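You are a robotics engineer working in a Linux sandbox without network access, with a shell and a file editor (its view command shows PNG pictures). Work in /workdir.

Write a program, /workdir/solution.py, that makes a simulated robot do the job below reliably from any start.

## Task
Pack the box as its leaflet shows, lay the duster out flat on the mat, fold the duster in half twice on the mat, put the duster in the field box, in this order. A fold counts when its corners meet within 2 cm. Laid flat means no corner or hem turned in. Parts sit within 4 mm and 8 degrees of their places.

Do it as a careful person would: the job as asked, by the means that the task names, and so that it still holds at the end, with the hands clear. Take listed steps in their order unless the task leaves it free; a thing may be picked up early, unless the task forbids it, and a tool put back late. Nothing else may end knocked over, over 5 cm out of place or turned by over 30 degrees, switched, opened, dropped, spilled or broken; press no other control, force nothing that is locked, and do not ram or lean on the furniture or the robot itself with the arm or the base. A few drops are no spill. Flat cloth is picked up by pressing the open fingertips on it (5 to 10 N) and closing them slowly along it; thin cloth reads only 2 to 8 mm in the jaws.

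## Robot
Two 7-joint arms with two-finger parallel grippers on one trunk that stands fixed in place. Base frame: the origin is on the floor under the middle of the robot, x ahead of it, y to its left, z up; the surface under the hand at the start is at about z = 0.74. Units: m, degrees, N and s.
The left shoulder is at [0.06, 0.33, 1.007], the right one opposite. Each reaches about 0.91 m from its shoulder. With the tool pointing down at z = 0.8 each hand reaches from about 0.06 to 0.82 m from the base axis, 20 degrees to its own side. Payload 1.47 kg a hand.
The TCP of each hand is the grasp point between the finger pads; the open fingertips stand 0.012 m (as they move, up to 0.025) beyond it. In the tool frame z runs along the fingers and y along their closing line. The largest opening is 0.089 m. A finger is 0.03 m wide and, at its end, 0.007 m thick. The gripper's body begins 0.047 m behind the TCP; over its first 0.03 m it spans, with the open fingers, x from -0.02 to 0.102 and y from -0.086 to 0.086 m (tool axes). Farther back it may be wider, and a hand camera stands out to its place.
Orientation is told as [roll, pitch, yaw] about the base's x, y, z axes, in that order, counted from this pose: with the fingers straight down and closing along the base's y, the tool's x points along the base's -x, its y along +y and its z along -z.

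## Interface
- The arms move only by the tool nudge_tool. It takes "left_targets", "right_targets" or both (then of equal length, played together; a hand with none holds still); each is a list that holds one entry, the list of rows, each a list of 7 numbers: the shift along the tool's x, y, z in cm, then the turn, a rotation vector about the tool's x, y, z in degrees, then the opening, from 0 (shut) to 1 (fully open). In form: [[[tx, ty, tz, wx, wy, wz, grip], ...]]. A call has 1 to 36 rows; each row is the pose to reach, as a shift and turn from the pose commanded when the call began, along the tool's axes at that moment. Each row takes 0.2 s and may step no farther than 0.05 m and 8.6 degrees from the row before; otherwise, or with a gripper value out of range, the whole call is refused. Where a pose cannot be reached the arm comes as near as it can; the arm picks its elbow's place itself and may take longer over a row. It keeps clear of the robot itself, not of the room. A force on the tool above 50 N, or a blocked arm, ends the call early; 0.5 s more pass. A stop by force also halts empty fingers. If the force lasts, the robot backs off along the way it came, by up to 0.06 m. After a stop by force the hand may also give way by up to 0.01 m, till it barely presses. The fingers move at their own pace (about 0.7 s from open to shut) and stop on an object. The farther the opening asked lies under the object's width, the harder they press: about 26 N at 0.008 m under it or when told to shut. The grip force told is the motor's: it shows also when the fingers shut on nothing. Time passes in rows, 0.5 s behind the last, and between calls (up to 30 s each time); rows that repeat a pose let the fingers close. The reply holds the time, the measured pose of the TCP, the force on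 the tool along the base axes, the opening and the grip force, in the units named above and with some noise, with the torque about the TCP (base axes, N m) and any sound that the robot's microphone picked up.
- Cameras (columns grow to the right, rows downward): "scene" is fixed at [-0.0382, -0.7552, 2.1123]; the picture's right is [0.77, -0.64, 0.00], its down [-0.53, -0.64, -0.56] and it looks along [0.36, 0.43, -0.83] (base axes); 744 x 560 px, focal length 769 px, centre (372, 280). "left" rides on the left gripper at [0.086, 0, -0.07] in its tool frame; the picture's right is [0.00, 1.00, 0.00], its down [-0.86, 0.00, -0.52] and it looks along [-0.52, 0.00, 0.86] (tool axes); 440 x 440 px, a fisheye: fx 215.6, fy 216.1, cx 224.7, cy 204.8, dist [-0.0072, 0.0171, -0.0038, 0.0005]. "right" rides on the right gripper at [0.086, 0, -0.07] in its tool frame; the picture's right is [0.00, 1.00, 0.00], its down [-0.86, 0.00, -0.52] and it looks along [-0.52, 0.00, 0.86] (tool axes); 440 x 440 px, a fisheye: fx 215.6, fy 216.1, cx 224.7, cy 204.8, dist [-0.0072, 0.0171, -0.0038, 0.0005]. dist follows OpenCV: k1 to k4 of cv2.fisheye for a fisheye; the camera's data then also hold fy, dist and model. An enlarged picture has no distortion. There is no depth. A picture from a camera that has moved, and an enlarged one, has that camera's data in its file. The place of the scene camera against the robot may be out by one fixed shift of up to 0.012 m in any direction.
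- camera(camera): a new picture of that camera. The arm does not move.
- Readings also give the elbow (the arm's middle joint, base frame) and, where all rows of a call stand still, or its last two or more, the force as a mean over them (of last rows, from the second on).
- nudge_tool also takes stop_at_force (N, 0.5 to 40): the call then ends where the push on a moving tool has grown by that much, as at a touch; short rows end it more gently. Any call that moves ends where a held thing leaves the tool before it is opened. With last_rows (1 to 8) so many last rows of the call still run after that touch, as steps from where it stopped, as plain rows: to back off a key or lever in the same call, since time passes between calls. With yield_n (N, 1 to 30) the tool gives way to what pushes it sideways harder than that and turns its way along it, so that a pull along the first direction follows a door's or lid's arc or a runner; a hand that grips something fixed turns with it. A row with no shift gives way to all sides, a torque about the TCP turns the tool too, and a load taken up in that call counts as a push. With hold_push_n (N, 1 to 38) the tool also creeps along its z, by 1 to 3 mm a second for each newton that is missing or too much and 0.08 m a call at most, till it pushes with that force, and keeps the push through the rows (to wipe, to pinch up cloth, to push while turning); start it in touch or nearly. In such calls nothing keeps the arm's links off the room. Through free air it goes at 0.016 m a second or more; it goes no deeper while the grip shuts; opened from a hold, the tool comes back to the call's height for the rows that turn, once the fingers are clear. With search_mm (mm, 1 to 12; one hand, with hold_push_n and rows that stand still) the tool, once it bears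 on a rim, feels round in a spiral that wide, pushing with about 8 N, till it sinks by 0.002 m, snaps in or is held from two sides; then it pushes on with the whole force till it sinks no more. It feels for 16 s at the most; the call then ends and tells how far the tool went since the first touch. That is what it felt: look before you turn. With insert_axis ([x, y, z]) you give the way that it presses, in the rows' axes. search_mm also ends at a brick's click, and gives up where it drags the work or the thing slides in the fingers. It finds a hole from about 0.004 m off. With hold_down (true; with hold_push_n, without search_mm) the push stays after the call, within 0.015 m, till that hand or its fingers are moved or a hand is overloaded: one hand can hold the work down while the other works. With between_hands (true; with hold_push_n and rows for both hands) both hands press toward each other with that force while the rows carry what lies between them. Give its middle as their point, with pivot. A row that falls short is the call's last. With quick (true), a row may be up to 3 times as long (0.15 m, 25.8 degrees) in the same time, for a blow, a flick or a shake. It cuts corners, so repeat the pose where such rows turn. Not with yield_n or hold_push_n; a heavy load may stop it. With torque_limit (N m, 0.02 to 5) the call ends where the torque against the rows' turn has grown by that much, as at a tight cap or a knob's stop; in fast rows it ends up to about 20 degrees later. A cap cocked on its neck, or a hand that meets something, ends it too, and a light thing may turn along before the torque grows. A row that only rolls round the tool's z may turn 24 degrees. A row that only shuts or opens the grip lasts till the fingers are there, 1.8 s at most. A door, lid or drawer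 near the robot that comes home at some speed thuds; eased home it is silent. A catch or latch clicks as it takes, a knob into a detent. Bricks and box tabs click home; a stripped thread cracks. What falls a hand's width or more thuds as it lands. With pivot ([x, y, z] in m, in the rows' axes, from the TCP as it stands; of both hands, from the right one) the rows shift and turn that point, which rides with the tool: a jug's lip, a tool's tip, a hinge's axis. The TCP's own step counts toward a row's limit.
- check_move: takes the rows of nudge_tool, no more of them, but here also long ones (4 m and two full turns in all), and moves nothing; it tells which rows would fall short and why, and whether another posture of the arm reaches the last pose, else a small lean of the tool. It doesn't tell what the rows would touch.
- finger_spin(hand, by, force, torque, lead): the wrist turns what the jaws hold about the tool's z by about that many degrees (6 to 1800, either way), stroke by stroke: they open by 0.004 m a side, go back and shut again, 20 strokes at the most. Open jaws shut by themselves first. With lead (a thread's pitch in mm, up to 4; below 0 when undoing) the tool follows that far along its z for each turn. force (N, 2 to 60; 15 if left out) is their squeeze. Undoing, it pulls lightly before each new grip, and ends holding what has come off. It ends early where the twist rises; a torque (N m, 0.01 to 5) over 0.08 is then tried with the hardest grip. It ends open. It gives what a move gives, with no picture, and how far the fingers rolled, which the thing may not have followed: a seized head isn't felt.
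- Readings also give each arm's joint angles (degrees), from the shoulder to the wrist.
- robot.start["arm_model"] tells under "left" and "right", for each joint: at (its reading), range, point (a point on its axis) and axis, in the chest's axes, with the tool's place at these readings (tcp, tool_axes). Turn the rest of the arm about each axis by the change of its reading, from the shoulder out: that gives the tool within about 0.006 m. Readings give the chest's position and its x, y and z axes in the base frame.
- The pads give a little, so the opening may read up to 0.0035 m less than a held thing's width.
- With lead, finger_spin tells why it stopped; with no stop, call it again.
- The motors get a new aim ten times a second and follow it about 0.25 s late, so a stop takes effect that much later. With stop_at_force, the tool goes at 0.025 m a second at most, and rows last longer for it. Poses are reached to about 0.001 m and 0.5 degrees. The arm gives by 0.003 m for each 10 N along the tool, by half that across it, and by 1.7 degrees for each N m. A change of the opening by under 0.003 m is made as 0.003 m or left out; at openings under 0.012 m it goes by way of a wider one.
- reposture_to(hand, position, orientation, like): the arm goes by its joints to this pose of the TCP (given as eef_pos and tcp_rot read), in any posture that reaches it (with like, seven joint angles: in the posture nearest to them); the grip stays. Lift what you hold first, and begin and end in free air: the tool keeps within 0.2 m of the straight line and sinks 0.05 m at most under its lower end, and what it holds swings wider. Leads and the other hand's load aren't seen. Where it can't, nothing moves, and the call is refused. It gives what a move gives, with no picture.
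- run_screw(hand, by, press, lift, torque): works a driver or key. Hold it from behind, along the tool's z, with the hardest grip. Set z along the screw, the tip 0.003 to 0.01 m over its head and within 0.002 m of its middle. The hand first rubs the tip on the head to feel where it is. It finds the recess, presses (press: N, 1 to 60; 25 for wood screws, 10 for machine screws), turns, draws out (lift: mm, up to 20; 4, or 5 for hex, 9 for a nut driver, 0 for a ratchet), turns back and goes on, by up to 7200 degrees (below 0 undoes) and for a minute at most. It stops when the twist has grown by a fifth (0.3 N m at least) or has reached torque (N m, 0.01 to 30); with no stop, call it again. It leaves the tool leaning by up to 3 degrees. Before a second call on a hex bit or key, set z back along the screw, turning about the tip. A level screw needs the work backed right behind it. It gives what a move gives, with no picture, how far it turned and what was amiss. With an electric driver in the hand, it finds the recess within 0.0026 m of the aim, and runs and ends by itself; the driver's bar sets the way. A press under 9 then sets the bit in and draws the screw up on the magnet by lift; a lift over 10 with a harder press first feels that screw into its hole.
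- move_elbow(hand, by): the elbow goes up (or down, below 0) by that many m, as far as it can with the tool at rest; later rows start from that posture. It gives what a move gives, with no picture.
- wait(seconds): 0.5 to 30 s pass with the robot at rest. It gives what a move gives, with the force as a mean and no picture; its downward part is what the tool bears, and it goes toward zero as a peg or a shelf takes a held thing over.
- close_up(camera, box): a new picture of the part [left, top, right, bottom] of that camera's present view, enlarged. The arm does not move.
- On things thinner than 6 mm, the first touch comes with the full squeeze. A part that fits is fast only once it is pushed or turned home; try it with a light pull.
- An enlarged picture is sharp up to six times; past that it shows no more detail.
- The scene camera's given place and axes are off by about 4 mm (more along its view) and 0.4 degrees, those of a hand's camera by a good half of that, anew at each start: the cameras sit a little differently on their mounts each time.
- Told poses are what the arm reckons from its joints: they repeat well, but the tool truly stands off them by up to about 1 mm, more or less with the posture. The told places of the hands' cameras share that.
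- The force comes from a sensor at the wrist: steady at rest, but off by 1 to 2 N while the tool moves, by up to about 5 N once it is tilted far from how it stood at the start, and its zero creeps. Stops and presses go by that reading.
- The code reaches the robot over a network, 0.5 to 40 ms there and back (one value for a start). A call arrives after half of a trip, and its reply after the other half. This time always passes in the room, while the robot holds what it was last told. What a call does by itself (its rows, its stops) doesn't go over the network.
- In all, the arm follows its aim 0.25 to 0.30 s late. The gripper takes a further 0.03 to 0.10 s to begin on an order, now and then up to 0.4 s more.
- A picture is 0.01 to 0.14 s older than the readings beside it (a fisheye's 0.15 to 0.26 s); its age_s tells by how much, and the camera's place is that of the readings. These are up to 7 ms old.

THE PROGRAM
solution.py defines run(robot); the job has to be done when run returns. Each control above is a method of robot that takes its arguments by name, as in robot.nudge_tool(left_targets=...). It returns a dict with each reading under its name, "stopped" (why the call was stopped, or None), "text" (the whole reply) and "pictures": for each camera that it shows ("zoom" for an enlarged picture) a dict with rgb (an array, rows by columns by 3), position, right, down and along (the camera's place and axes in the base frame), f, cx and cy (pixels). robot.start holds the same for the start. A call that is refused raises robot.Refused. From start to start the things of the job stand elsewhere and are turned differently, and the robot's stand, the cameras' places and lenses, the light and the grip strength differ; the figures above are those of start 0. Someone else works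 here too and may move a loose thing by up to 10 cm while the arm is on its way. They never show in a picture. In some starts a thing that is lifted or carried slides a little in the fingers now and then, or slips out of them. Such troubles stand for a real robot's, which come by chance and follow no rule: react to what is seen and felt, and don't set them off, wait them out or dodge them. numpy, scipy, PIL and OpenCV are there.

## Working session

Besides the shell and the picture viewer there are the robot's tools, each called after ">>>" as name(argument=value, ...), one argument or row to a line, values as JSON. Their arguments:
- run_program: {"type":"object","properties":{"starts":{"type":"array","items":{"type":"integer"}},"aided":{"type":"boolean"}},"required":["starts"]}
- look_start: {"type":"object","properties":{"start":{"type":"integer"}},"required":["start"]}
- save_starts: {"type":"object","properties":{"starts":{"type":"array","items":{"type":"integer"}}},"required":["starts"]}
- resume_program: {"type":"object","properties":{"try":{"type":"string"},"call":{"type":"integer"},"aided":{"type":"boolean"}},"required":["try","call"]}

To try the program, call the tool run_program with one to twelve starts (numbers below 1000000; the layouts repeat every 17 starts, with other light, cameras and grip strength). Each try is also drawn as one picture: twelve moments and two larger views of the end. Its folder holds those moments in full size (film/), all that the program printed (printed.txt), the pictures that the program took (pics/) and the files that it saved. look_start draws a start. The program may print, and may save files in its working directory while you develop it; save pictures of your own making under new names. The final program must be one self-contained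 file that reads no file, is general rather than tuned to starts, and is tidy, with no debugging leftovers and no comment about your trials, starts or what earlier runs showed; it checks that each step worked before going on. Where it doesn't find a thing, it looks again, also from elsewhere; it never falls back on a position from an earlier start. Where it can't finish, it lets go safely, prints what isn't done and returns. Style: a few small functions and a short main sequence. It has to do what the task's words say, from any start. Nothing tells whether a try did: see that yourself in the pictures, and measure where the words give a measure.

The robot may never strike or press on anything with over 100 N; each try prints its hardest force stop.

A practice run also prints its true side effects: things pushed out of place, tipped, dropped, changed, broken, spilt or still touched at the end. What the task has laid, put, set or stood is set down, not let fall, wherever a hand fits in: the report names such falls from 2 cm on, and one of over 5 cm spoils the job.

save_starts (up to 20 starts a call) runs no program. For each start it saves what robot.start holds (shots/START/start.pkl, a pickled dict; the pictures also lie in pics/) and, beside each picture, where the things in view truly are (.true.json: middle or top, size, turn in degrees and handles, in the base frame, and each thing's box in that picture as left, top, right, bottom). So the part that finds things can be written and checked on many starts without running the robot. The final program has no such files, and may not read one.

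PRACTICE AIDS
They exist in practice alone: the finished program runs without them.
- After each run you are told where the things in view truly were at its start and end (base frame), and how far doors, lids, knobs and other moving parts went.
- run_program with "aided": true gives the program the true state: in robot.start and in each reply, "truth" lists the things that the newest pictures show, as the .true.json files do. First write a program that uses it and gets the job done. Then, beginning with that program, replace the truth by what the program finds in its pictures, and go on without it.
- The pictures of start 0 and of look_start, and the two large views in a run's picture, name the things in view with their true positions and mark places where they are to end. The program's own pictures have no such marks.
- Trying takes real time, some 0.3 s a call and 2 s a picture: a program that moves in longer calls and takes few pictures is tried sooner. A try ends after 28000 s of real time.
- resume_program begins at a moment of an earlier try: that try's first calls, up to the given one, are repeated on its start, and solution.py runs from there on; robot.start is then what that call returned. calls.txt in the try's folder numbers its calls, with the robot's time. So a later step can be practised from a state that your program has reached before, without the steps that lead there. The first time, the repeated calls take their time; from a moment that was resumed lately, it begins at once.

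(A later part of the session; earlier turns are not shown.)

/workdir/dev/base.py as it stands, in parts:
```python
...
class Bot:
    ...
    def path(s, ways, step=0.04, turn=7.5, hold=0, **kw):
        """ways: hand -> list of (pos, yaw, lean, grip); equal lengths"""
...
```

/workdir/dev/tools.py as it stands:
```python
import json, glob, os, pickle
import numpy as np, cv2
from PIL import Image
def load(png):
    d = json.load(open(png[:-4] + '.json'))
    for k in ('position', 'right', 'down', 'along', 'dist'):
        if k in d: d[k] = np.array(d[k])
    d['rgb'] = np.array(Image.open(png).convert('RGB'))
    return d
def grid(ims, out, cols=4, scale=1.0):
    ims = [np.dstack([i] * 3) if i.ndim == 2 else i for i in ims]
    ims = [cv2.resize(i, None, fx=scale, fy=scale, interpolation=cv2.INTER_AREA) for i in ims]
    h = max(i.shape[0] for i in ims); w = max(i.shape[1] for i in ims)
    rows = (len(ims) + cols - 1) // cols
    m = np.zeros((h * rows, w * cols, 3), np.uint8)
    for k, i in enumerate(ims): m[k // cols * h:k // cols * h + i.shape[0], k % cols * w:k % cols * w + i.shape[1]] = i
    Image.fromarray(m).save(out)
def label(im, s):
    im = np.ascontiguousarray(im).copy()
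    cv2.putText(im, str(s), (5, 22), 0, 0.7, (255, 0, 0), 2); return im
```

```bash
cd /workdir; cat dev/see.py dev/debug.py dev/main_cloth.py dev/mk.sh dev/x5.py dev/t.py
```

```text
# ---------------------------------------------------------------- seeing the duster

DUSTER = np.array([0.410, 0.311])


def yellowness(rgb):
    r, g, b = cv2.split(cv2.GaussianBlur(rgb.astype(np.float32), (0, 0), 0.8))
    return np.where(g > 0.6 * r, (np.minimum(r, g) - b) / (r + g + b + 15), 0).astype(np.float32)


def largest(mask):
    labels, n = ndimage.label(mask)
    return ndimage.binary_fill_holes(labels == 1 + np.argmax(np.bincount(labels.ravel())[1:])) if n else mask


class Rect:
    """A level rectangle: its middle, the bearing of its first side, and its two side lengths."""

    def __init__(self, x, y, angle, length, width):
        self.centre, self.angle, self.size = np.array([x, y]), angle, np.array([length, width])
        self.axes = np.array([unit(angle), unit(angle + 90)])

    def at(self, a, b):
        """The point at these shares (-1 to 1) of the half sides."""
        return self.centre + (np.array([a, b]) * self.size / 2) @ self.axes

    def outside(self, points):
        """How far the points lie outside the rim; negative inside."""
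        return (abs((points - self.centre) @ self.axes.T) - self.size / 2).max(-1)

    def corners(self):
        return np.array([self.at(a, b) for a, b in ((1, 1), (-1, 1), (-1, -1), (1, -1))])


class Outline:
    """The outline of the yellow cloth in a picture, laid on a level plan."""

    def __init__(self, pic, plan, allowed=True):
        self.image = sample(pic, plan.points)
        self.plan = plan
        rough = largest(ndimage.binary_opening((sample(pic, plan.points, yellowness(pic['rgb'])) > 0.13) & allowed, iterations=2))
        if rough.sum() * plan.res ** 2 < 0.003:
            raise Trouble('the duster is not in sight')
        tint = self.image.astype(np.float32) @ np.float32([0.5, 0.5, -1])
        core = ndimage.binary_erosion(rough, iterations=7)
        level = cv2.GaussianBlur(tint * core, (0, 0), 10) / (cv2.GaussianBlur(np.float32(core), (0, 0), 10) + 1e-6)
        self.mask = largest(core | rough & (tint > 0.5 * level))
        self.area = self.mask.sum() * plan.res ** 2
        self.centre = plan.xy(np.argwhere(self.mask).mean(0)[::-1])
        raw = max(cv2.findContours(self.mask.astype(np.uint8), cv2.RETR_EXTERNAL, cv2.CHAIN_APPROX_NONE)[0], key=len)
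        raw = ndimage.gaussian_filter1d(plan.xy(raw[:, 0]), 1.5, axis=0, mode='wrap')
        arc = np.r_[0, np.cumsum(np.linalg.norm(np.diff(raw, axis=0), axis=1))]
        self.rim = np.stack([np.interp(np.arange(0, arc[-1], 0.001), arc, raw[:, i]) for i in (0, 1)], 1)
        if cv2.contourArea(np.float32(self.rim), oriented=True) < 0:
            self.rim = self.rim[::-1]

    def nearest(self, p):
        return self.rim[np.argmin(np.linalg.norm(self.rim - p, axis=1))]

    def tips(self, span=30, widest=135):
        """Convex bends of the outline as (point, inward bearing, angle), sharpest first."""
        ahead, behind = (np.roll(self.rim, -k, 0) - self.rim for k in (span, -span))
        first = np.degrees(np.arctan2(ahead[:, 1], ahead[:, 0]))
        angle = (np.degrees(np.arctan2(behind[:, 1], behind[:, 0])) - first) % 360
        peaks = np.flatnonzero((angle == ndimage.minimum_filter1d(angle, span + 1, mode='wrap')) & (angle < widest))
        return [(self.rim[i], first[i] + angle[i] / 2, angle[i]) for i in sorted(peaks, key=lambda i: angle[i])]

    def fit(self, size, free=False):
        """The rectangle of this size (if free: of about this size) that the most of the outline follows."""
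        rim, trials = self.rim[::4], []
        for angle in range(0, 180, 2):
            axes = np.array([unit(angle), unit(angle + 90)])
            lo, hi = np.percentile(rim @ axes.T, [4, 96], axis=0) + [size / 2, -size / 2]
            trials += [[*(np.array([a, b]) @ axes), angle, *size] for a in (lo[0], hi[0]) for b in (lo[1], hi[1])]
        start = min(trials, key=lambda t: abs(np.clip(Rect(*t).outside(rim), -0.015, 0.04)).mean())
        n = 5 if free else 3
        best = optimize.least_squares(lambda v: Rect(*v, *start[n:]).outside(rim), start[:n], loss='cauchy',
                                      f_scale=0.003, x_scale=[1, 1, 200, 1, 1][:n]).x
        return Rect(*best, *start[n:])

    def corner_gaps(self, rect):
        return np.array([dist(c, self.nearest(c)) for c in rect.corners()])
import time as _time
np.set_printoptions(precision=3, suppress=True, linewidth=250)
_T0 = _time.time()
_LOG = open('log.txt', 'w')
def _things(r):
    t = r.get('truth')
    return [] if t is None else t['things'] if isinstance(t, dict) else t
def _find(r, name):
    return [t for t in _things(r) if t['name'] == name]
_n = [0]
def note(*w):
    if w[0] == 'sent':
        r = w[1]
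        extra = [l[:150] for l in r['text'].split('\n') if not l.startswith(('time_s', 'left_', 'right_', 'chest', 'left joints allow', 'right joints allow'))]
        s = f"  [{_time.time()-_T0:.0f}s sim {r['time_s']}] {w[2]} rows " + ' | '.join(f"{h[0]} {r[h+'_eef_pos']} {r[h+'_tcp_rot']} F {r[h+'_force']} w {r[h+'_gripper_width']} e {np.round(r[h+'_elbow'],2).tolist()}" for h in HANDS) + (f'\n  NOTE {extra}' if extra else '')
    elif w[0] == 'picture':
        d = _find(w[1], 'duster')
        s = "  picture" + (f" TRUTH {d[0]['own_corners']} open {d[0]['lies_open']} top {d[0]['top_z']}" if d else '')
    else:
        s = ' '.join(str(v) for v in w)
    _LOG.write(s + '\n'); _LOG.flush()
def show(name, im):
    _n[0] += 1
    cv2.imwrite(f'dbg{_n[0]:02d}_{name}.png', im[..., ::-1] if im.ndim == 3 else im)
def resumed(robot):
    if 'left' not in (robot.start.get('pictures') or {}):
        pics = {c: robot.camera(camera=c)['pictures'][c] for c in HANDS}
        robot.start['pictures'] = pics
def jaws(arms, h, name, r=0.045):
    A = arms.axes(h); p = arms.pos(h)
    pts = [p + A @ [0, b * r, 0.015 + c * r] for b in (-1, 1) for c in (-1, 1)]
    cam = lens(arms, h); uv = project(cam, np.array([p + A @ [0, 0, 0.015]]))[0]; k = int(r / 0.12 * 216)
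    reply = arms.robot.close_up(camera=h, box=[int(np.clip(v, 0, 440)) for v in (uv[0] - k, uv[1] - k, uv[0] + k, uv[1] + k)])
    note('picture', reply)
    show(name + h[0], reply['pictures']['zoom']['rgb'])
def spot(arms, h, p, name, r=0.05):
    pic = arms.zoom(h, [[p[0] + a * r, p[1] + b * r, TABLE] for a in (-1, 1) for b in (-1, 1)])
    show(name + h[0], pic['rgb'])
def draw(o, marks=(), rect=None):
    im = o.image.copy()
    px = lambda p: tuple(int(v) for v in ((np.asarray(p[:2]) - o.plan.origin) / o.plan.res)[::-1])
    for p in marks:
        cv2.circle(im, px(p), 7, (255, 0, 0), 2)
    if rect is not None:
        for p in rect.corners():
            cv2.circle(im, px(p), 2, (0, 0, 255), -1)
    return im[::-1, ::-1]
def variant(robot, n, salt=0):
    return int(abs(np.asarray(robot.start['pictures']['scene']['position']).sum()) * 1e4 // (1 + 6 * salt)) % n
def layout(robot):
    T = {0: [0.694, 0.086], 1: [0.592, 0.066], 2: [0.619, 0.193], 3: [0.666, 0.005], 4: [0.688, 0.021], 5: [0.691, 0.079], 6: [0.652, 0.01], 7: [0.58, 0.056], 8: [0.673, 0.103], 9: [0.575, 0.004], 10: [0.607, 0.083], 11: [0.612, 0.044], 13: [0.625, 0.031], 14: [0.607, 0.072], 15: [0.614, 0.017], 16: [0.622, 0.074]}
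    c = _find(robot.start, 'duster')[0]['centre'][:2]
    return min(T, key=lambda k: dist(T[k], c))
def truth_of(arms):
    return _find(arms.robot.close_up(camera='left', box=[0, 0, 440, 440]), 'duster') or _find(arms.robot.close_up(camera='right', box=[0, 0, 440, 440]), 'duster')
def report(d, o, rect, name):
    C = sorted(rect.corners(), key=lambda c: (c[0] < rect.centre[0], c[1] < rect.centre[1]))
    show(name, draw(o, rect=rect)[40:640, 60:660])
    T = truth_of(d.arms)
    note('REPORT', name, round(d.arms.state['time_s']), 's share', round(o.area / DUSTER.prod(), 3), 'off', round(1000 * abs(rect.outside(o.rim)).max()), 'gaps', [round(1000 * dist(c, o.nearest(c))) for c in C],
         *(('true', [round(1000 * min(dist(c, t[:2]) for t in T[0]['own_corners'])) - 6 for c in C], T[0]['lies_open'], T[0]['top_z']) if T else ()))
def meet(arms, name, rect=None):
    T = truth_of(arms)
    if T:
        C = np.array(T[0]['own_corners']); D = np.linalg.norm(C[:, None] - C, axis=2) * 1000
        note('STAGE', name, round(arms.state['time_s']), 's', *(() if rect is None else (rect.size.round(3),)), 'd', sorted(int(v) for v in D[np.triu_indices(4, 1)] if v < 200), 'top', T[0]['top_z'], 'open', T[0]['lies_open'])
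        note('corners', name, C.tolist())
def side(arms, name, hands=HANDS, box=(125, 110, 325, 310)):
    ims = []
    for h in hands:
        reply = arms.robot.close_up(camera=h, box=list(box))
        ims.append(reply['pictures']['zoom']['rgb'])
    T = _find(reply, 'duster')
    note('SIDE', name, {h: arms.width(h) for h in HANDS}, T and T[0]['own_corners'])
    show(name, np.hstack(ims))


def run(robot):
    arms = Arms(robot)
    mat = np.array(_find(robot.start, 'mat')[0]['top'][:2])
    d = Duster(arms, mat)
    d.force, d.hang, d.attempts = (3.5, 5, 7)[layout(robot) % 3], layout(robot) % 2, 9
    note('VARIANT', d.force, d.hang)
    rect = d.lay_flat()
    rect = d.first_fold(rect)
    meet(arms, 'fold1', rect)
    rect = d.second_fold(rect)
    meet(arms, 'fold2', rect)
    d.stow(rect, [0.343, mat[1] - 0.445])
    meet(arms, 'stowed')
cd /workdir; cat dev/core.py dev/debug.py dev/see.py dev/cloth.py dev/$1 dev/guard.py > solution.py; python3 -m py_compile solution.py


def scoop(d, specs, force):
    """specs: {hand: (point, inward bearing, yaw, depth, opening, leans)}"""
    arms = d.arms
    def at(h, t):
        p, b, yaw, depth, opening, leans = specs[h]
        lean = np.interp(t, np.linspace(0, 1, len(leans)), leans)
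        xy = p + unit(b) * (depth - opening * (1 - t) * FULL_OPEN / 2 - 0.024 * np.sin(np.radians(lean)))
        return pose([*xy, LOW + 0.003 - retreat(opening * (1 - t))], yaw + wrap(b + 90 - yaw, 180), unit(b) * lean, opening * (1 - t))
    d.carry({h: [at(h, 0) + 0.08 * UP] for h in specs}, (), quick=True)
    d.carry({h: [at(h, 0) + 0.02 * UP, at(h, 0)] for h in specs}, ())
    arms.send({h: [at(h, 0)] * 4 for h in specs}, hold_push_n=force)
    note('TOUCH', {h: (arms.pos(h)[2], arms.force(h)[2], round(float(np.array(arms.state[h + '_torque'])[:2] @ unit(specs[h][1] + 90)), 3)) for h in specs})
    dz = {h: arms.pos(h)[2] - at(h, 0)[2] for h in specs}
    arms.send({h: [at(h, t) + dz[h] * UP for t in np.r_[np.linspace(0, 1, 11)[1:], 1]] for h in specs}, hold_push_n=force)


def fold_over(d, rect, skew, depth, opening, leans, force, ahead):
    arms = d.arms
    along = wrap(rect.angle, 180)
    u, v = unit(along), unit(along + 90)
    L, W = rect.size
    end = rect.centre - L / 2 * u
    inset = 0.013 * (1 - skew / 45)
    scoop(d, {'left': (end + (W / 2 - 0.011) * v, along, along + 270, 0.033, 0.5, (0, 0)),
              'right': (end - (W / 2 - inset) * v, along + skew, along + 90 + skew, depth, opening, leans)}, force)
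    side(arms, 'pinched')
    q = {h: arms.now(h) for h in HANDS}
    turn = {'left': 0, 'right': -2 * skew}
    def at(h, s, z):
        run = 2 * (rect.centre - q[h][:2]) @ u + ahead
        return pose([*(q[h][:2] + s * run * u), LOW + z], q[h][3] + turn[h] * np.clip(2 * s - 0.5, 0, 1))
    def go(legs, **k):
        d.carry({h: [at(h, *l) for l in legs] for h in HANDS}, HANDS, **k)
    go([(0.04, 0.045)], step=0.025)
    side(arms, 'up')
    go([(0.25, 0.11), (0.5, 0.14)], step=0.025)
    side(arms, 'apex')
    go([(0.75, 0.09), (0.95, 0.03), (1, 0.012)], step=0.025)
    side(arms, 'down')
    out = {'left': u, 'right': unit(along - skew)}
    arms.send({h: [arms.but(h, [*arms.pos(h)[:2], LOW + 0.008])] * 4 for h in HANDS}, hold_push_n=3)
    arms.send({h: [arms.now(h) + [*(out[h] * 0.4 * t * FULL_OPEN / 2), -retreat(0.4 * t), 0, 0, 0, 0.4 * t] for t in np.r_[np.linspace(0.25, 1, 5), 1]] for h in HANDS}, hold_push_n=3)
    side(arms, 'opened')
    base = {h: arms.now(h) for h in HANDS}
    reach = {'left': 0.033, 'right': depth}
    def over(h, back, z):
        return base[h] + [*((reach[h] - back) * out[h]), z, 0, 0, 0, 0]
    arms.move({h: [base[h] + 0.002 * UP, over(h, 0.012, 0.002)] for h in HANDS}, step=0.005)
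    for back, rows, force in ((0.012, 4, 5), (0.003, 4, 5), (0.008, 20, 15)):
        arms.move({h: [over(h, back, 0.002)] for h in HANDS}, step=0.005)
        arms.send({h: [arms.now(h)] * rows for h in HANDS}, hold_push_n=force)
        side(arms, 'pressing', ['right'])
        arms.move({h: [over(h, back, 0.035)] for h in HANDS})
        side(arms, 'pressed', ['right'])
        meet(arms, 'pressed')
        arms.move({h: [over(h, 0.035, 0.035), over(h, 0.035, 0.002)] for h in HANDS})


def run(robot):
    resumed(robot)
    arms = Arms(robot)
    d = Duster(arms, [0.482, 0.024])
    r = Rect(0.4405, 0.072, 20.2, 0.416, 0.157)
    d.touch({h: nip(h, r.at(0.7 * SIDE[h], -0.7), 110, 0, 200) for h in HANDS}, 4)
    arms.send({h: [arms.now(h) + [0.006 * t * (h == 'right'), -(0.08 if h == 'left' else 0.03) * t, 0, 0, 0, 0, 0] for t in np.linspace(0.2, 1, 5)] for h in HANDS}, hold_push_n=4)
    arms.move({h: [arms.now(h) + 0.1 * UP] for h in HANDS})
    r = d.measure(np.array([0.45, 0.02]), DUSTER * [1, 0.51])
    fold_over(d, r, *PARAMS)
PARAMS = (45, 0.048, 0.62, (2, 3, 5), 8, 0.003)
```

```bash
cd /workdir; cat dev/sum.sh; for s in 0 1 2 3 4 5 6 7 8 9 10 11; do echo "== $s"; grep -E "^(REPORT|hang|stretched|TROUBLE)" runs/020_start$s/log.txt | cut -c1-130 | sed -e 's/REPORT //' -e "s/{'left.*//" | awk '{printf "%s | ", $0} END {print ""}' | sed -E 's/([0-9]\.[0-9]{3})[0-9]+/\1/g'; done
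```

```text
# usage: sum.sh run
for d in $(ls -d runs/$1_start* | sort -t t -k3 -n); do echo "== ${d##*start}: $(grep -E '^(FLAT|TROUBLE|STAGE|hang|widths|REPORT|VARIANT)' $d/log.txt | sed -E "s/widths //; s/'left': /L/; s/'right': /R/; s/0\.00([0-9]+)/\1/g; s/FLAT\? /@F/; s/REPORT /@/; s/STAGE /@/; s/VARIANT /V/; s/share //; s/, /,/g; s/hang (0\.[0-9]{2}).*/h\1/; s/TROUBLE/!!/; s/[{}]//g" | tr '\n' ' ' | sed 's/@/\n  /g')"; done | cut -c1-220
== 0
None 4 s share 0.2 off 112 gaps [14, 224, 118, 329] true [60, 244, 148, 338] 0.17 0.81 | hang 0.362 | hang 0.448 | stretched 0.398 0.384  | stretched 0.361 0.402  | unfurled 97 s share 0.347 off 155 gaps [6, 147, 156, 176] true [-3, 17, 281, 35] 0.72 0.767 | TROUBLE a hand was stopped on its way | failed 121 s share 0.317 off 135 gaps [216, 5, 272, 58] true [233, 4, 347, 59] 0.34 0.807 | hang 0.460 | hang 0.464 | stretched 0.414 0.411  | stretched 0.294 0.351  | unfurled 223 s share 0.402 off 139 gaps [6, 36, 118, 245] true [55, 64, 111, 248] 0.4 0.779 | hang 0.428 | hang 0.468 | stretched 0.418 0.462  | stretched 0.331 0.342  | 
== 1
None 4 s share 0.186 off 115 gaps [7, 126, 226, 354] true [89, 121, 216, 369] 0.2 0.812 | hang 0.342 | hang 0.484 | stretched 0.434 0.448  | stretched 0.360 0.349  | unfurled 96 s share 0.77 off 89 gaps [22, 18, 95, 51] true [13, 19, 107, 59] 0.77 0.769 | turned 126 s share 0.991 off 11 gaps [4, 15, 7, 0] true [2, 19, 5, 1] 0.97 0.753 | ironed 146 s share 1.016 off 10 gaps [2, 14, 3, 0] true [-2, 24, 3, 10] 0.99 0.751 | turned 175 s share 1.003 off 10 gaps [14, 3, 3, 12] true [15, -4, -5, 13] 0.98 0.755 | ironed 198 s share 1.02 off 4 gaps [4, 2, 1, 6] true [-3, -5, 2, 5] 1.0 0.759 | 
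== 2
None 4 s share 0.194 off 128 gaps [307, 326, 18, 40] true [337, 402, 27, 30] 0.2 0.819 | hang 0.460 | hang 0.430 | stretched 0.380 0.338  | stretched 0.293 0.339  | unfurled 106 s share 0.468 off 155 gaps [87, 2, 198, 74] true [112, -3, 264, 74] 0.47 0.774 | hang 0.370 | hang 0.466 | stretched 0.416 0.422  | stretched 0.342 0.346  | unfurled 207 s share 0.404 off 155 gaps [123, 1, 255, 3] true [126, 26, 290, 24] 0.43 0.782 | hang 0.406 | TROUBLE a hand was stopped on its way | 
== 3
None 4 s share 0.189 off 138 gaps [310, 162, 207, 19] true [342, 155, 197, 15] 0.19 0.811 | hang 0.328 | hang 0.410 | hang 0.440 | stretched 0.390 0.418  | stretched 0.253 0.278  | unfurled 122 s share 0.97 off 14 gaps [2, 8, 12, 2] true [3, 5, 16, 25] 0.96 0.756 | ironed 147 s share 0.994 off 8 gaps [1, 5, 12, 4] true [0, -3, 9, 4] 0.99 0.752 | turned 178 s share 0.985 off 15 gaps [1, 22, 15, 5] true [7, 26, 18, 3] 1.0 0.753 | ironed 198 s share 1.0 off 9 gaps [1, 0, 14, 2] true [2, 2, 11, -3] 1.0 0.758 | turned 227 s share 0.991 off 8 gaps [10, 2, 6, 3] true [6, -4, 1, 3] 0.99 0.753 | 
== 4
None 4 s share 0.177 off 98 gaps [5, 105, 252, 346] true [111, 134, 247, 340] 0.18 0.802 | hang 0.282 | hang 0.492 | stretched 0.442 0.483  | stretched 0.311 0.346  | unfurled 104 s share 0.948 off 24 gaps [8, 4, 3, 27] true [0, -2, -2, 26] 0.93 0.759 | ironed 127 s share 1.014 off 7 gaps [2, 1, 3, 2] true [-5, 0, 0, 2] 0.99 0.753 | 
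== 5
None 4 s share 0.176 off 121 gaps [314, 220, 176, 1] true [329, 303, 203, 21] 0.17 0.827 | hang 0.534 | TROUBLE the duster slipped | failed 50 s share 0.36 off 140 gaps [9, 59, 190, 247] true [6, 129, 203, 247] 0.37 0.777 | hang 0.288 | hang 0.500 | stretched 0.450 0.452  | stretched 0.341 0.326  | unfurled 150 s share 0.753 off 61 gaps [0, 56, 33, 41] true [3, 116, 55, 62] 0.72 0.787 | turned 185 s share 0.912 off 54 gaps [11, 22, 1, 64] true [1, 12, -4, 111] 0.9 0.757 | ironed 209 s share 0.934 off 35 gaps [2, 33, 1, 14] true [-3, 31, -3, 0] 0.92 0.759 | 
== 6
None 4 s share 0.183 off 121 gaps [150, 302, 18, 218] true [159, 300, 34, 246] 0.18 0.808 | hang 0.336 | hang 0.424 | hang 0.442 | stretched 0.392 0.404  | stretched 0.283 0.343  | unfurled 130 s share 0.243 off 146 gaps [10, 305, 4, 250] true [67, 275, 10, 34] 0.37 0.773 | hang 0.302 | hang 0.508 | stretched 0.458 0.428  | stretched 0.338 0.358  | unfurled 232 s share 0.775 off 89 gaps [113, 20, 4, 0] true [123, 9, 6, -1] 0.76 0.769 | TROUBLE a hand was stopped on its way | 
== 7
None 4 s share 0.182 off 112 gaps [26, 215, 141, 344] true [75, 200, 131, 373] 0.2 0.809 | hang 0.384 | hang 0.464 | stretched 0.414 0.413  | stretched 0.344 0.335  | unfurled 97 s share 0.753 off 78 gaps [56, 13, 72, 46] true [52, 10, 111, 51] 0.75 0.778 | turned 124 s share 0.941 off 40 gaps [7, 18, 57, 2] true [-3, 5, 83, -2] 0.94 0.762 | ironed 147 s share 0.983 off 8 gaps [1, 6, 10, 4] true [-1, -2, -1, 4] 0.99 0.749 | 
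== 8
None 4 s share 0.175 off 133 gaps [157, 323, 12, 216] true [161, 323, 6, 219] 0.17 0.835 | hang 0.360 | hang 0.442 | stretched 0.392 0.392  | stretched 0.216 0.220  | unfurled 108 s share 0.64 off 93 gaps [76, 6, 102, 78] true [128, 18, 143, 85] 0.64 0.775 | TROUBLE a hand was stopped on its way | failed 134 s share 0.544 off 115 gaps [90, 9, 126, 94] true [120, 41, 123, 107] 0.52 0.779 | hang 0.418 | hang 0.448 | stretched 0.398 0.416  | stretched 0.306 0.332  | 
== 9
None 4 s share 0.2 off 123 gaps [1, 135, 210, 322] true [9, 143, 203, 325] 0.22 0.803 | hang 0.470 | stretched 0.420 0.413  | stretched 0.318 0.309  | unfurled 82 s share 0.767 off 80 gaps [98, 6, 54, 7] true [91, -2, 37, 9] 0.77 0.773 | turned 111 s share 0.888 off 48 gaps [2, 57, 4, 43] true [4, 55, 33, 39] 0.88 0.762 | ironed 133 s share 0.882 off 50 gaps [5, 65, 4, 43] true [10, 64, 30, 38] 0.87 0.763 | turned 162 s share 0.879 off 53 gaps [32, 5, 57, 20] true [47, -1, 66, 21] 0.87 0.76 | ironed 185 s share 0.858 off 53 gaps [7, 45, 6, 43] true [27, 38, 38, 42] 0.85 0.757 | turned 213 s share 0.961 off 42 gaps [46, 0, 2, 1] true [78, -2, -1, -2] 0.94 0.764 | 
== 10
None 4 s share 0.186 off 116 gaps [3, 181, 213, 329] true [78, 243, 217, 324] 0.2 0.8 | hang 0.340 | hang 0.424 | hang 0.454 | stretched 0.404 0.471  | stretched 0.255 0.239  | unfurled 122 s share 0.815 off 69 gaps [27, 85, 16, 31] true [21, 85, 13, 44] 0.83 0.765 | turned 153 s share 0.976 off 8 gaps [1, 12, 7, 3] true [0, 3, -3, 2] 1.0 0.751 | ironed 176 s share 0.988 off 7 gaps [0, 2, 3, 2] true [0, -1, -1, 4] 1.0 0.748 | 
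== 11
None 4 s share 0.18 off 127 gaps [336, 66, 304, 5] true [396, 66, 316, -3] 0.19 0.805 | hang 0.382 | hang 0.546 | stretched 0.496 0.495  | stretched 0.350 0.363  | unfurled 103 s share 0.871 off 68 gaps [63, 4, 30, 5] true [67, -2, 41, 2] 0.86 0.764 | ironed 124 s share 0.954 off 29 gaps [8, 1, 32, 2] true [6, 0, 46, 1] 0.94 0.758 | turned 152 s share 0.978 off 9 gaps [7, 13, 3, 3] true [1, 20, 2, 5] 0.96 0.756 | ironed 172 s share 0.991 off 8 gaps [3, 9, 3, 6] true [-1, 21, 0, 10] 0.98 0.754 | 
```

```bash
cd /workdir; python3 - <<'E'
import json
t=json.load(open('shots/4/pics/'+sorted(__import__('os').listdir('shots/4/pics'))[0].split('_')[0]+'_scene.true.json')) if False else None
import glob
f=glob.glob('shots/4/**/*scene*.true.json',recursive=True)[0]
t=json.load(open(f))
for k in (t['things'] if isinstance(t,dict) else t): print(json.dumps(k)[:420])
E
```

```text
{"name": "flight pack", "centre": [0.573, -0.399, 0.795], "size": [0.024, 0.034, 0.111], "yaw": -76.0, "tilt": 0, "foot_top_z": [0.74, 0.851], "box": [485, 165, 508, 205]}
{"name": "flight pack", "centre": [0.629, -0.392, 0.795], "size": [0.024, 0.034, 0.111], "yaw": -90.0, "tilt": 0, "foot_top_z": [0.74, 0.851], "box": [466, 153, 488, 194]}
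{"name": "glue bottle", "centre": [0.649, -0.498, 0.791], "size": [0.03, 0.03, 0.102], "yaw": 60.0, "tilt": 0, "foot_top_z": [0.74, 0.842], "box": [491, 135, 507, 168]}
{"name": "propeller tube", "centre": [0.657, -0.307, 0.807], "size": [0.036, 0.036, 0.135], "yaw": -171.0, "tilt": 0, "foot_top_z": [0.74, 0.875], "box": [435, 153, 457, 203]}
{"name": "cell checker", "centre": [0.582, -0.488, 0.778], "size": [0.016, 0.048, 0.076], "yaw": 131.0, "tilt": 0, "foot_top_z": [0.74, 0.816], "box": [505, 156, 529, 184]}
{"name": "duster", "centre": [0.688, 0.021, 0.763], "corners": [[0.799, -0.068, 0.741], [0.618, 0.113, 0.751], [0.597, 0.017, 0.748], [0.752, -0.104, 0.749]], "top_z": 0.802, "own_corners": [[0.624, 0.107, 0.741], [0.597, 0.017, 0.748], [0.799, -0.068, 0.741], [0.64, 0.078, 0.784]], "lies_open": 0.18, "box": [289, 241, 351, 278]}
{"name": "mat", "top": [0.482, 0.024, 0.74], "size": [0.6, 0.53], "yaw": -90.0}
{"name": "field box", "top": [0.343, -0.421, 0.746], "size": [0.242, 0.195], "yaw": -90.0}
{"name": "field box", "centre": [0.375, -0.421, 0.763], "size": [0.256, 0.272, 0.046], "yaw": -90.0, "tilt": 0, "foot_top_z": [0.74, 0.786], "box": [482, 173, 648, 309]}
{"name": "field box leaflet", "centre": [0.861, -0.318, 0.873], "size": [0.42, 0.193, 0.265], "yaw": -95.0, "tilt": 0, "foot_top_z": [0.74, 1.005], "box": [306, 26, 475, 179]}
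{"name": "teal t-shirt", "centre": [0.881, 0.114, 0.779], "corners": [[0.982, 0.05, 0.752], [0.92, 0.199, 0.754], [0.772, 0.182, 0.748], [0.853, 0.014, 0.75]], "top_z": 0.87, "own_corners": [[0.8, 0.119, 0.746], [0.876, 0.137, 0.745], [0.897, 0.015, 0.745], [0.82, 0.187, 0.747]], "lies_open": 0.17, "neck": [0.973, 0.061, 0.746], "box": [212, 177, 293, 262]}
{"name": "laundry tub", "centre": [0.872, 0.104, 0.782], "size": [0.31, 0.23, 0.085], "yaw": -90.0, "tilt": 0, "foot_top_z": [0.74, 0.825], "box": [170, 151, 308, 289]}
{"name": "folded teal t-shirt", "centre": [0.378, 0.461, 0.771], "size": [0.215, 0.244, 0.021], "yaw": -89.0, "tilt": 0, "foot_top_z": [0.761, 0.781], "box": [166, 409, 323, 560]}
{"name": "folded teal t-shirt", "centre": [0.376, 0.453, 0.75], "size": [0.215, 0.244, 0.021], "yaw": -91.0, "tilt": 0, "foot_top_z": [0.738, 0.762], "box": [258, 413, 328, 560]}
```

```bash
cd /workdir; cat dev/sheet.py; python3 dev/sheet.py tmp/m.png 020 9,5,11 'unfurled|turned|ironed' 0.55 6
```

```text
import sys,glob,re
sys.path.insert(0,'/workdir/dev')
from tools import *
# usage: sheet.py out run starts(comma) pattern(regex) scale cols
out,run,starts,pat,scale=sys.argv[1:6]
rows=[]
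for s in starts.split(','):
    fs=[f for f in sorted(glob.glob(f'/workdir/runs/{run}_start{s}/dbg*.png')) if re.search(pat,f.split('/')[-1])]
    rows.append([label(np.array(Image.open(f).convert('RGB')),f"{s} {f.split('/')[-1][3:-4]}") for f in fs])
if len(sys.argv)>6:
    ims=[i for r in rows for i in r]; cols=int(sys.argv[6])
else:
    cols=max(len(r) for r in rows); ims=[i for r in rows for i in r+[np.zeros((8,8,3),np.uint8)]*(cols-len(r))]
grid(ims,out,cols,float(scale))
```

View /workdir/tmp/m.png

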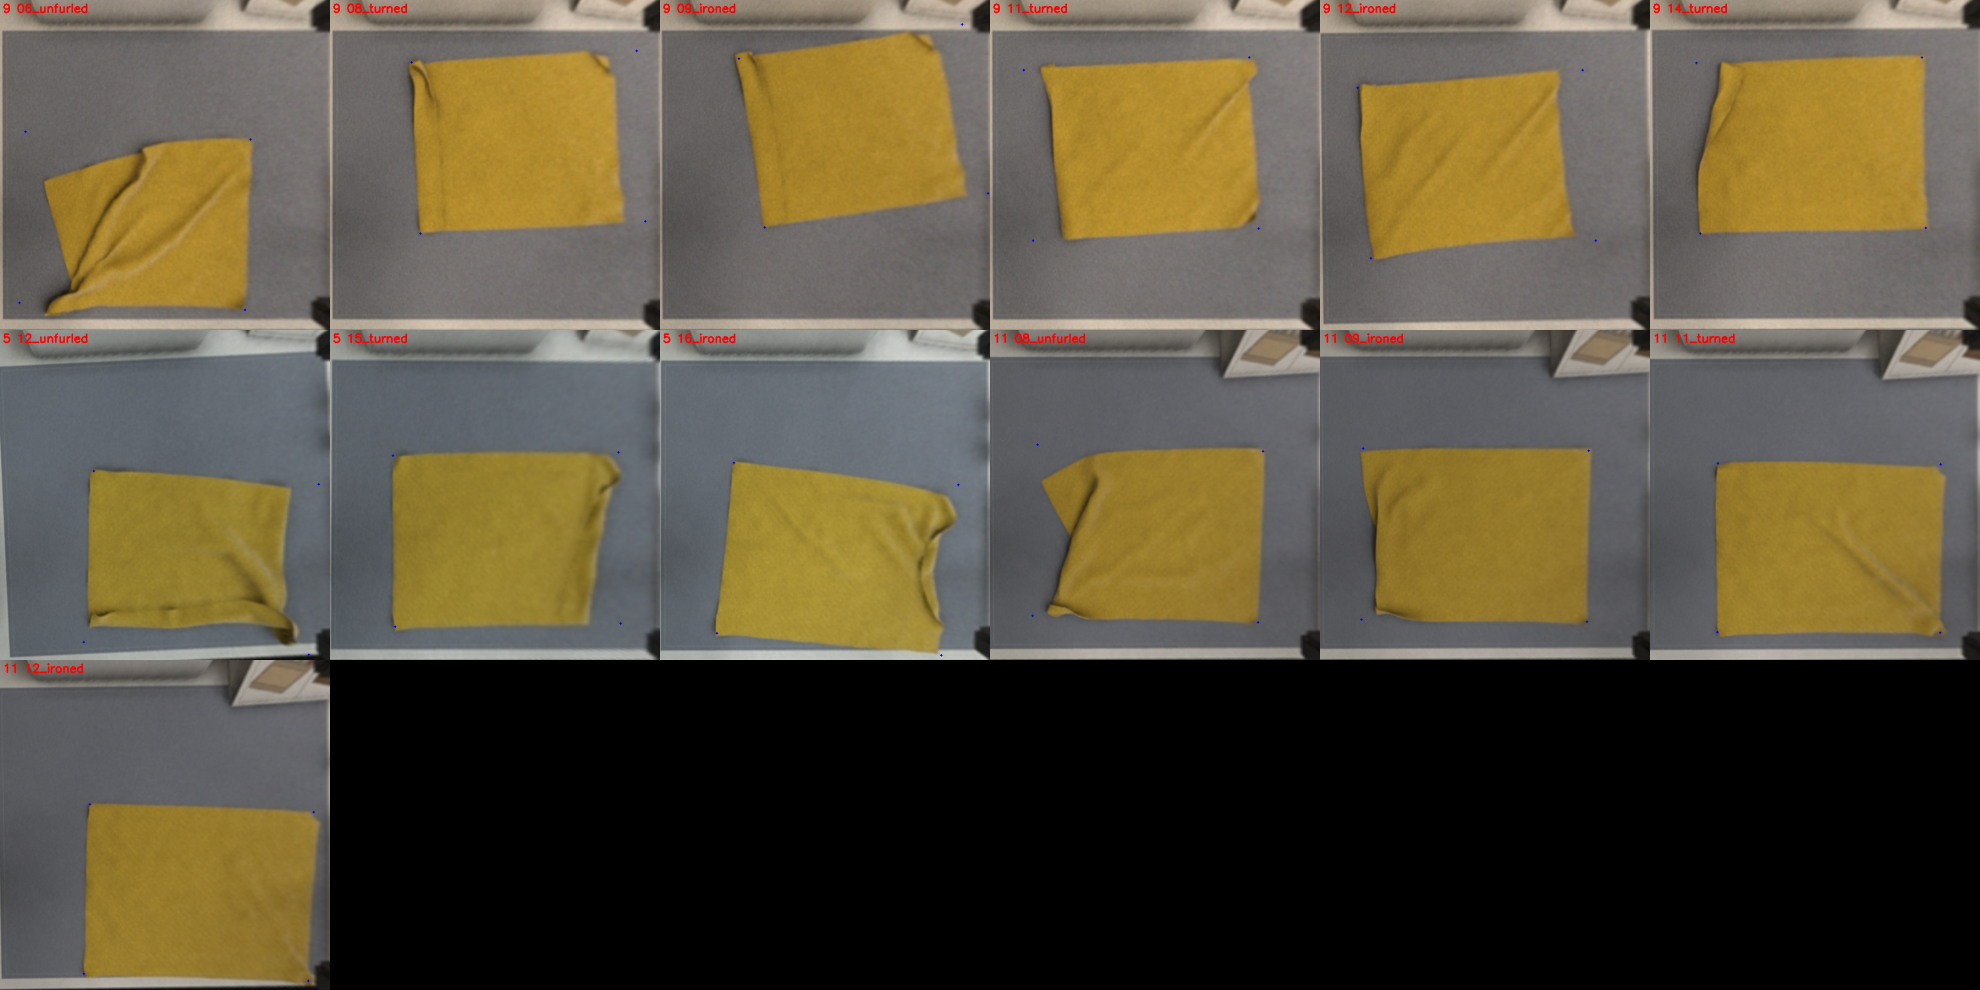

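```bash
cd /workdir; ls runs/020_start9/pics | head -20; ls runs/020_start9/pics | wc -l; cat runs/020_start9/pics/$(ls runs/020_start9/pics | grep zoom.json | head -1); cat dev/tools.py; cat dev/fake.py; ls runs | tr '\n' ' '; grep -n -B3 REPORT runs/020_start9/log.txt | cut -c1-200 | head -20
```

```text
000_left.json
000_left.png
000_right.json
000_right.png
000_scene.json
000_scene.png
003_zoom.json
003_zoom.png
004_zoom.json
004_zoom.png
014_left.json
014_left.png
017_zoom.json
017_zoom.png
031_zoom.json
031_zoom.png
049_zoom.json
049_zoom.png
050_zoom.json
050_zoom.png
40
{"position": [0.5007, 0.1489, 1.191], "right": [1.0, 0.0064, 0.0007], "down": [0.005, -0.854, 0.5203], "along": [0.004, -0.5203, -0.854], "f": 195.1, "cx": 219.1, "cy": 361.9, "age_s": 0.226}import json, glob, os, pickle
import numpy as np, cv2
from PIL import Image
def load(png):
    d = json.load(open(png[:-4] + '.json'))
    for k in ('position', 'right', 'down', 'along', 'dist'):
        if k in d: d[k] = np.array(d[k])
    d['rgb'] = np.array(Image.open(png).convert('RGB'))
    return d
def grid(ims, out, cols=4, scale=1.0):
    ims = [np.dstack([i] * 3) if i.ndim == 2 else i for i in ims]
    ims = [cv2.resize(i, None, fx=scale, fy=scale, interpolation=cv2.INTER_AREA) for i in ims]
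    h = max(i.shape[0] for i in ims); w = max(i.shape[1] for i in ims)
    rows = (len(ims) + cols - 1) // cols
    m = np.zeros((h * rows, w * cols, 3), np.uint8)
    for k, i in enumerate(ims): m[k // cols * h:k // cols * h + i.shape[0], k % cols * w:k % cols * w + i.shape[1]] = i
    Image.fromarray(m).save(out)
def label(im, s):
    im = np.ascontiguousarray(im).copy()
    cv2.putText(im, str(s), (5, 22), 0, 0.7, (255, 0, 0), 2); return im
"""Kinematic stand-in: catches syntax/logic errors and step limits before a slow run."""
import sys, pickle, json, os, numpy as np
from scipy.spatial.transform import Rotation as Rot
R0=np.diag([-1.,1,-1])
class Refused(Exception): pass
class Fake:
    Refused=Refused
    def __init__(s, n=15):
        s.start=pickle.load(open(f'/workdir/shots/{n}/start.pkl','rb'))
        s.start['truth']=json.load(open(f'/workdir/shots/{n}/pics/000_scene.true.json'))['things']
        s.st=dict(s.start); s.t=0; s.calls=0
    def nudge_tool(s, left_targets=None, right_targets=None, **kw):
        st=dict(s.st); k=3 if kw.get('quick') else 1; n=0
        assert not (left_targets and right_targets) or len(left_targets[0])==len(right_targets[0])
        for h,t in (('left',left_targets),('right',right_targets)):
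            if t is None: continue
            rows=np.array(t[0]); assert 1<=len(rows)<=36, len(rows); n=len(rows)
            p0=np.array(st[h+'_eef_pos']); A=Rot.from_euler('xyz',st[h+'_tcp_rot'],degrees=True).as_matrix()@R0
            pp,RR=p0,A; q=list(st[h+'_joint angles']); sg=1 if h=='left' else -1
            sh=np.array([0.06,0.33*sg,1.007])
            for r in rows:
                p=p0+A@r[:3]/100; R=A@Rot.from_rotvec(r[3:6],degrees=True).as_matrix()
                rv=Rot.from_matrix(RR.T@R).as_rotvec(degrees=True)
                assert np.linalg.norm(p-pp)<=0.05*k and np.linalg.norm(rv)<=8.6*k, (np.linalg.norm(p-pp),rv)
                az=lambda p: np.degrees(np.arctan2(p[1]-sh[1],p[0]-sh[0]))
                q[6]+=sg*(-rv[2]-(az(p)-az(pp)))
                z=R[:,2]; w=p-0.247*z-sh; span=np.hypot(w@z,np.linalg.norm(w-(w@z)*z)-0.076)
                if span>0.642: print('REACH',h,p.round(3),round(span,3))
                if abs(q[6])>176: print('Q7',h,p.round(3),round(q[6]))
                assert 0<=r[6]<=1
                pp,RR=p,R
            st[h+'_eef_pos']=pp.round(4).tolist(); st[h+'_tcp_rot']=Rot.from_matrix(RR@R0).as_euler('xyz',degrees=True).round(1).tolist()
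            st[h+'_gripper_width']=max(0.003,rows[-1,6]*0.0887); st[h+'_joint angles']=q
        s.t+=0.2*n+0.5; st['time_s']=round(s.t,1); s.st=st; s.calls+=1
        return st
    def render(s, cam, **kw):
        sys.path.insert(0,'/workdir/dev')
        st=dict(s.st); A=Rot.from_euler('xyz',st[cam+'_tcp_rot'],degrees=True).as_matrix()@R0 if cam!='scene' else None
        pic=dict(position=np.array([0.47,0.05,1.5]),right=np.array([0,-1.,0]),down=np.array([-1.,0,0]),along=np.array([0,0,-1.]),f=500,cx=220,cy=220)
        import cv2
        im=np.full((440,440,3),100,np.uint8); cv2.fillPoly(im,[np.array([[90,120],[350,120],[350,320],[90,320]])],(160,130,40)); pic['rgb']=im
        return {'truth':[dict(name='duster',own_corners=[[.67,-.01,.74],[.67,-.01,.74],[.27,-.01,.74],[.27,-.01,.74]],lies_open=1,top_z=.75)],'pictures':{cam:pic,'zoom':pic},'text':'','stopped':None}
    def camera(s,camera): return s.render(camera)
    def close_up(s,camera,box): return s.render(camera)
    def wait(s,seconds): return s.st
if __name__=='__main__':
    os.makedirs('/workdir/tmp/fake',exist_ok=True); os.chdir('/workdir/tmp/fake')
    g={}; exec(compile(open('/workdir/solution.py').read(),'solution.py','exec'),g)
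    f=Fake(int(sys.argv[1]) if len(sys.argv)>1 else 15); g['run'](f); print('sim',f.t,'calls',f.calls)
002_start15 003_start15 004_start1 004_start15 004_start7 004_start9 005_start0 005_start1 005_start11 005_start13 005_start14 005_start15 005_start16 005_start3 005_start4 005_start6 005_start7 005_start9 006_start0 006_start1 006_start10 006_start15 006_start16 006_start2 006_start3 006_start4 006_start6 006_start7 006_start8 006_start9 007_start0 007_start1 007_start15 007_start3 007_start4 007_start6 007_start7 007_start9 008_start4 009_start4 010_start4 011_start4 012_start4 013_start4 014_start4 015_start4 016_start4 017_start4 018_start0 018_start1 018_start10 018_start11 018_start2 018_start3 018_start4 018_start5 018_start6 018_start7 018_start8 018_start9 019_start0 019_start1 019_start10 019_start11 019_start2 019_start3 019_start4 019_start5 019_start6 019_start7 019_start8 019_start9 020_start0 020_start1 020_start10 020_start11 020_start2 020_start3 020_start4 020_start5 020_start6 020_start7 020_start8 020_start9 021_start4 022_start4 023_start4 024_start4 025_start4 026_start4 027_start4 028_start4 2-  [4s sim 2.4] 9 rows l [0.4862, 0.0535, 1.0722] [-0.1, 0.1, 162.0] F [0.2, 0.0, -0.2] w 0.0888 gf 0.1 | r [0.3589, -0.4824, 1.0467] [-0.1, 0.0, 108.0] F [0.2, -0.1, 0.2] w 0.0888 gf 0.0
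3-  [6s sim 4.2] 6 rows l [0.5015, 0.0634, 1.1203] [0.0, -0.2, -89.6] F [-0.3, 0.0, 0.1] w 0.0888 gf 0.0 | r [0.4199, -0.356, 1.0194] [0.1, -0.1, -179.9] F [-0.3, -0.4, -0.2] w 0.0888 gf 0.1
4-  picture TRUTH [[0.536, 0.104, 0.741], [0.478, 0.043, 0.741], [0.647, -0.127, 0.741], [0.701, 0.019, 0.741]] open 0.22 top 0.803
5:REPORT None 4 s share 0.2 off 123 gaps [1, 135, 210, 322] true [9, 143, 203, 325] 0.22 0.803
--
51-  [490s sim 79.5] 2 rows l [0.2436, 0.2297, 0.8587] [0.3, 0.0, -134.9] F [0.1, -0.1, 0.4] w 0.0265 gf 0.1 | r [0.244, -0.167, 0.8568] [0.3, 0.1, -45.0] F [-0.2, 0.2, 0.8] w 0.0273 gf 0.0
52-  [494s sim 82.5] 8 rows l [0.5036, 0.0617, 1.1173] [-0.2, 0.2, -90.1] F [0.0, 0.1, 0.4] w 0.0888 gf 0.1 | r [0.421, -0.3551, 1.0202] [0.4, -0.4, 179.9] F [-0.2, 0.4, -0.1] w 0.0888 gf 0.0
53-  picture TRUTH [[0.249, 0.245, 0.751], [0.471, 0.247, 0.744], [0.547, -0.128, 0.741], [0.246, -0.109, 0.758]] open 0.77 top 0.773
54:REPORT unfurled 82 s share 0.767 off 80 gaps [98, 6, 54, 7] true [91, -2, 37, 9] 0.77 0.773
--
66-  [640s sim 108.9] 2 rows l [0.6864, 0.2284, 0.8628] [-0.3, -0.1, 135.5] F [0.1, 0.2, 0.3] w 0.0267 gf 0.1 | r [0.6857, -0.1687, 0.8556] [0.2, 0.1, -135.5] F [-0.2, -0.1, 0.0] w 0.0267 gf 0.1
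67-  [643s sim 111.3] 8 rows l [0.5014, 0.0656, 1.1206] [-0.2, -0.3, -90.1] F [0.1, 0.3, 0.2] w 0.0888 gf 0.2 | r [0.4203, -0.3558, 1.0208] [0.0, 0.0, 180.0] F [-0.1, 0.3, 0.1] w 0.0888 gf 0.1
68-  picture TRUTH [[0.678, 0.177, 0.76], [0.384, 0.121, 0.747], [0.399, -0.205, 0.748], [0.696, -0.174, 0.744]] open 0.88 top 0.762
69:REPORT turned 111 s share 0.888 off 48 gaps [2, 57, 4, 43] true [4, 55, 33, 39] 0.88 0.762
--
79-  [719s sim 130.9] 2 rows l [0.4002, 0.1399, 0.8424] [0.3, 0.2, -132.0] F [0.1, 0.3, 0.1] w 0.0888 gf 0.1 | r [0.6875, -0.2132, 0.8413] [0.0, 0.1, -131.8] F [-0.1, 0.2, -0.2] w 0.0888 gf 0.1
80-  [723s sim 133.2] 4 rows l [0.5043, 0.0642, 1.1192] [-0.5, -0.1, -90.3] F [0.0, -0.1, 0.1] w 0.0888 gf 0.2 | r [0.42, -0.355, 1.0199] [0.0, -0.1, -180.0] F [0.1, 0.1, 0.1] w 0.0888 gf 0.1
81-  picture TRUTH [[0.696, 0.164, 0.763], [0.398, 0.098, 0.748], [0.445, -0.228, 0.747], [0.735, -0.159, 0.744]] open 0.87 top 0.763
82:REPORT ironed 133 s share 0.882 off 50 gaps [5, 65, 4, 43] true [10, 64, 30, 38] 0.87 0.763
--
```

```bash
cd /workdir; cat > dev/dataset.py <<'E'
import sys,glob,re,pickle,ast
sys.path.insert(0,'/workdir/dev')
from tools import *
exec(open('/workdir/dev/core.py').read()); exec(open('/workdir/dev/see.py').read())
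def build(runs):
    out=[]
    for run in runs:
        for d in sorted(glob.glob(f'/workdir/runs/{run}_start*')):
            fs=sorted(glob.glob(d+'/pics/*.png'),key=lambda f:int(f.split('/')[-1].split('_')[0])); fs=[f for f in fs if not f.split('/')[-1].startswith('000')]
            L=open(d+'/log.txt').read().split('\n'); 
            # survey pictures: zooms from the left camera high over the mat
            T=[ast.literal_eval(re.search(r'TRUTH (\[\[.*\]\])',L[i-1]).group(1)) if 'TRUTH' in L[i-1] else None for i,l in enumerate(L) if l.startswith('REPORT')]
            R=[l for l in L if l.startswith('REPORT')]
            S=[]; prev=None
            for f in fs:
                j=json.load(open(f[:-4]+'.json'))
                if 'zoom' in f and abs(j['position'][2]-1.19)<0.012 and abs(j['position'][0]-0.502)<0.008 and j['right'][0]>0.9:
                    n=int(f.split('/')[-1].split('_')[0])
                    if prev is None or n>prev+2: S.append(f)
                    prev=n
            if len(S)!=len(R): print(d,len(S),len(R)); 
            for f,t,r in zip(S,T,R):
                if t is not None: out.append((f,np.array(t),r))
    return out
if __name__=='__main__':
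    D=build(sys.argv[1:]); print(len(D)); pickle.dump(D,open('/workdir/tmp/surveys.pkl','wb'))
E
python3 dev/dataset.py 018 019 020
```

```text
/workdir/runs/018_start0 9 0
/workdir/runs/018_start1 9 0
/workdir/runs/018_start10 9 0
/workdir/runs/018_start11 9 0
/workdir/runs/018_start2 9 0
/workdir/runs/018_start3 9 0
/workdir/runs/018_start4 9 0
/workdir/runs/018_start5 9 0
/workdir/runs/018_start6 9 0
/workdir/runs/018_start7 9 0
/workdir/runs/018_start8 9 0
/workdir/runs/018_start9 5 0
/workdir/runs/019_start0 6 5
/workdir/runs/019_start1 2 1
/workdir/runs/019_start10 6 5
/workdir/runs/019_start11 2 1
/workdir/runs/019_start2 2 1
/workdir/runs/019_start3 6 5
/workdir/runs/019_start4 4 3
/workdir/runs/019_start5 6 5
/workdir/runs/019_start6 2 1
/workdir/runs/019_start7 6 5
/workdir/runs/019_start8 6 5
/workdir/runs/019_start9 6 5
/workdir/runs/020_start0 3 4
/workdir/runs/020_start6 2 3
93
```

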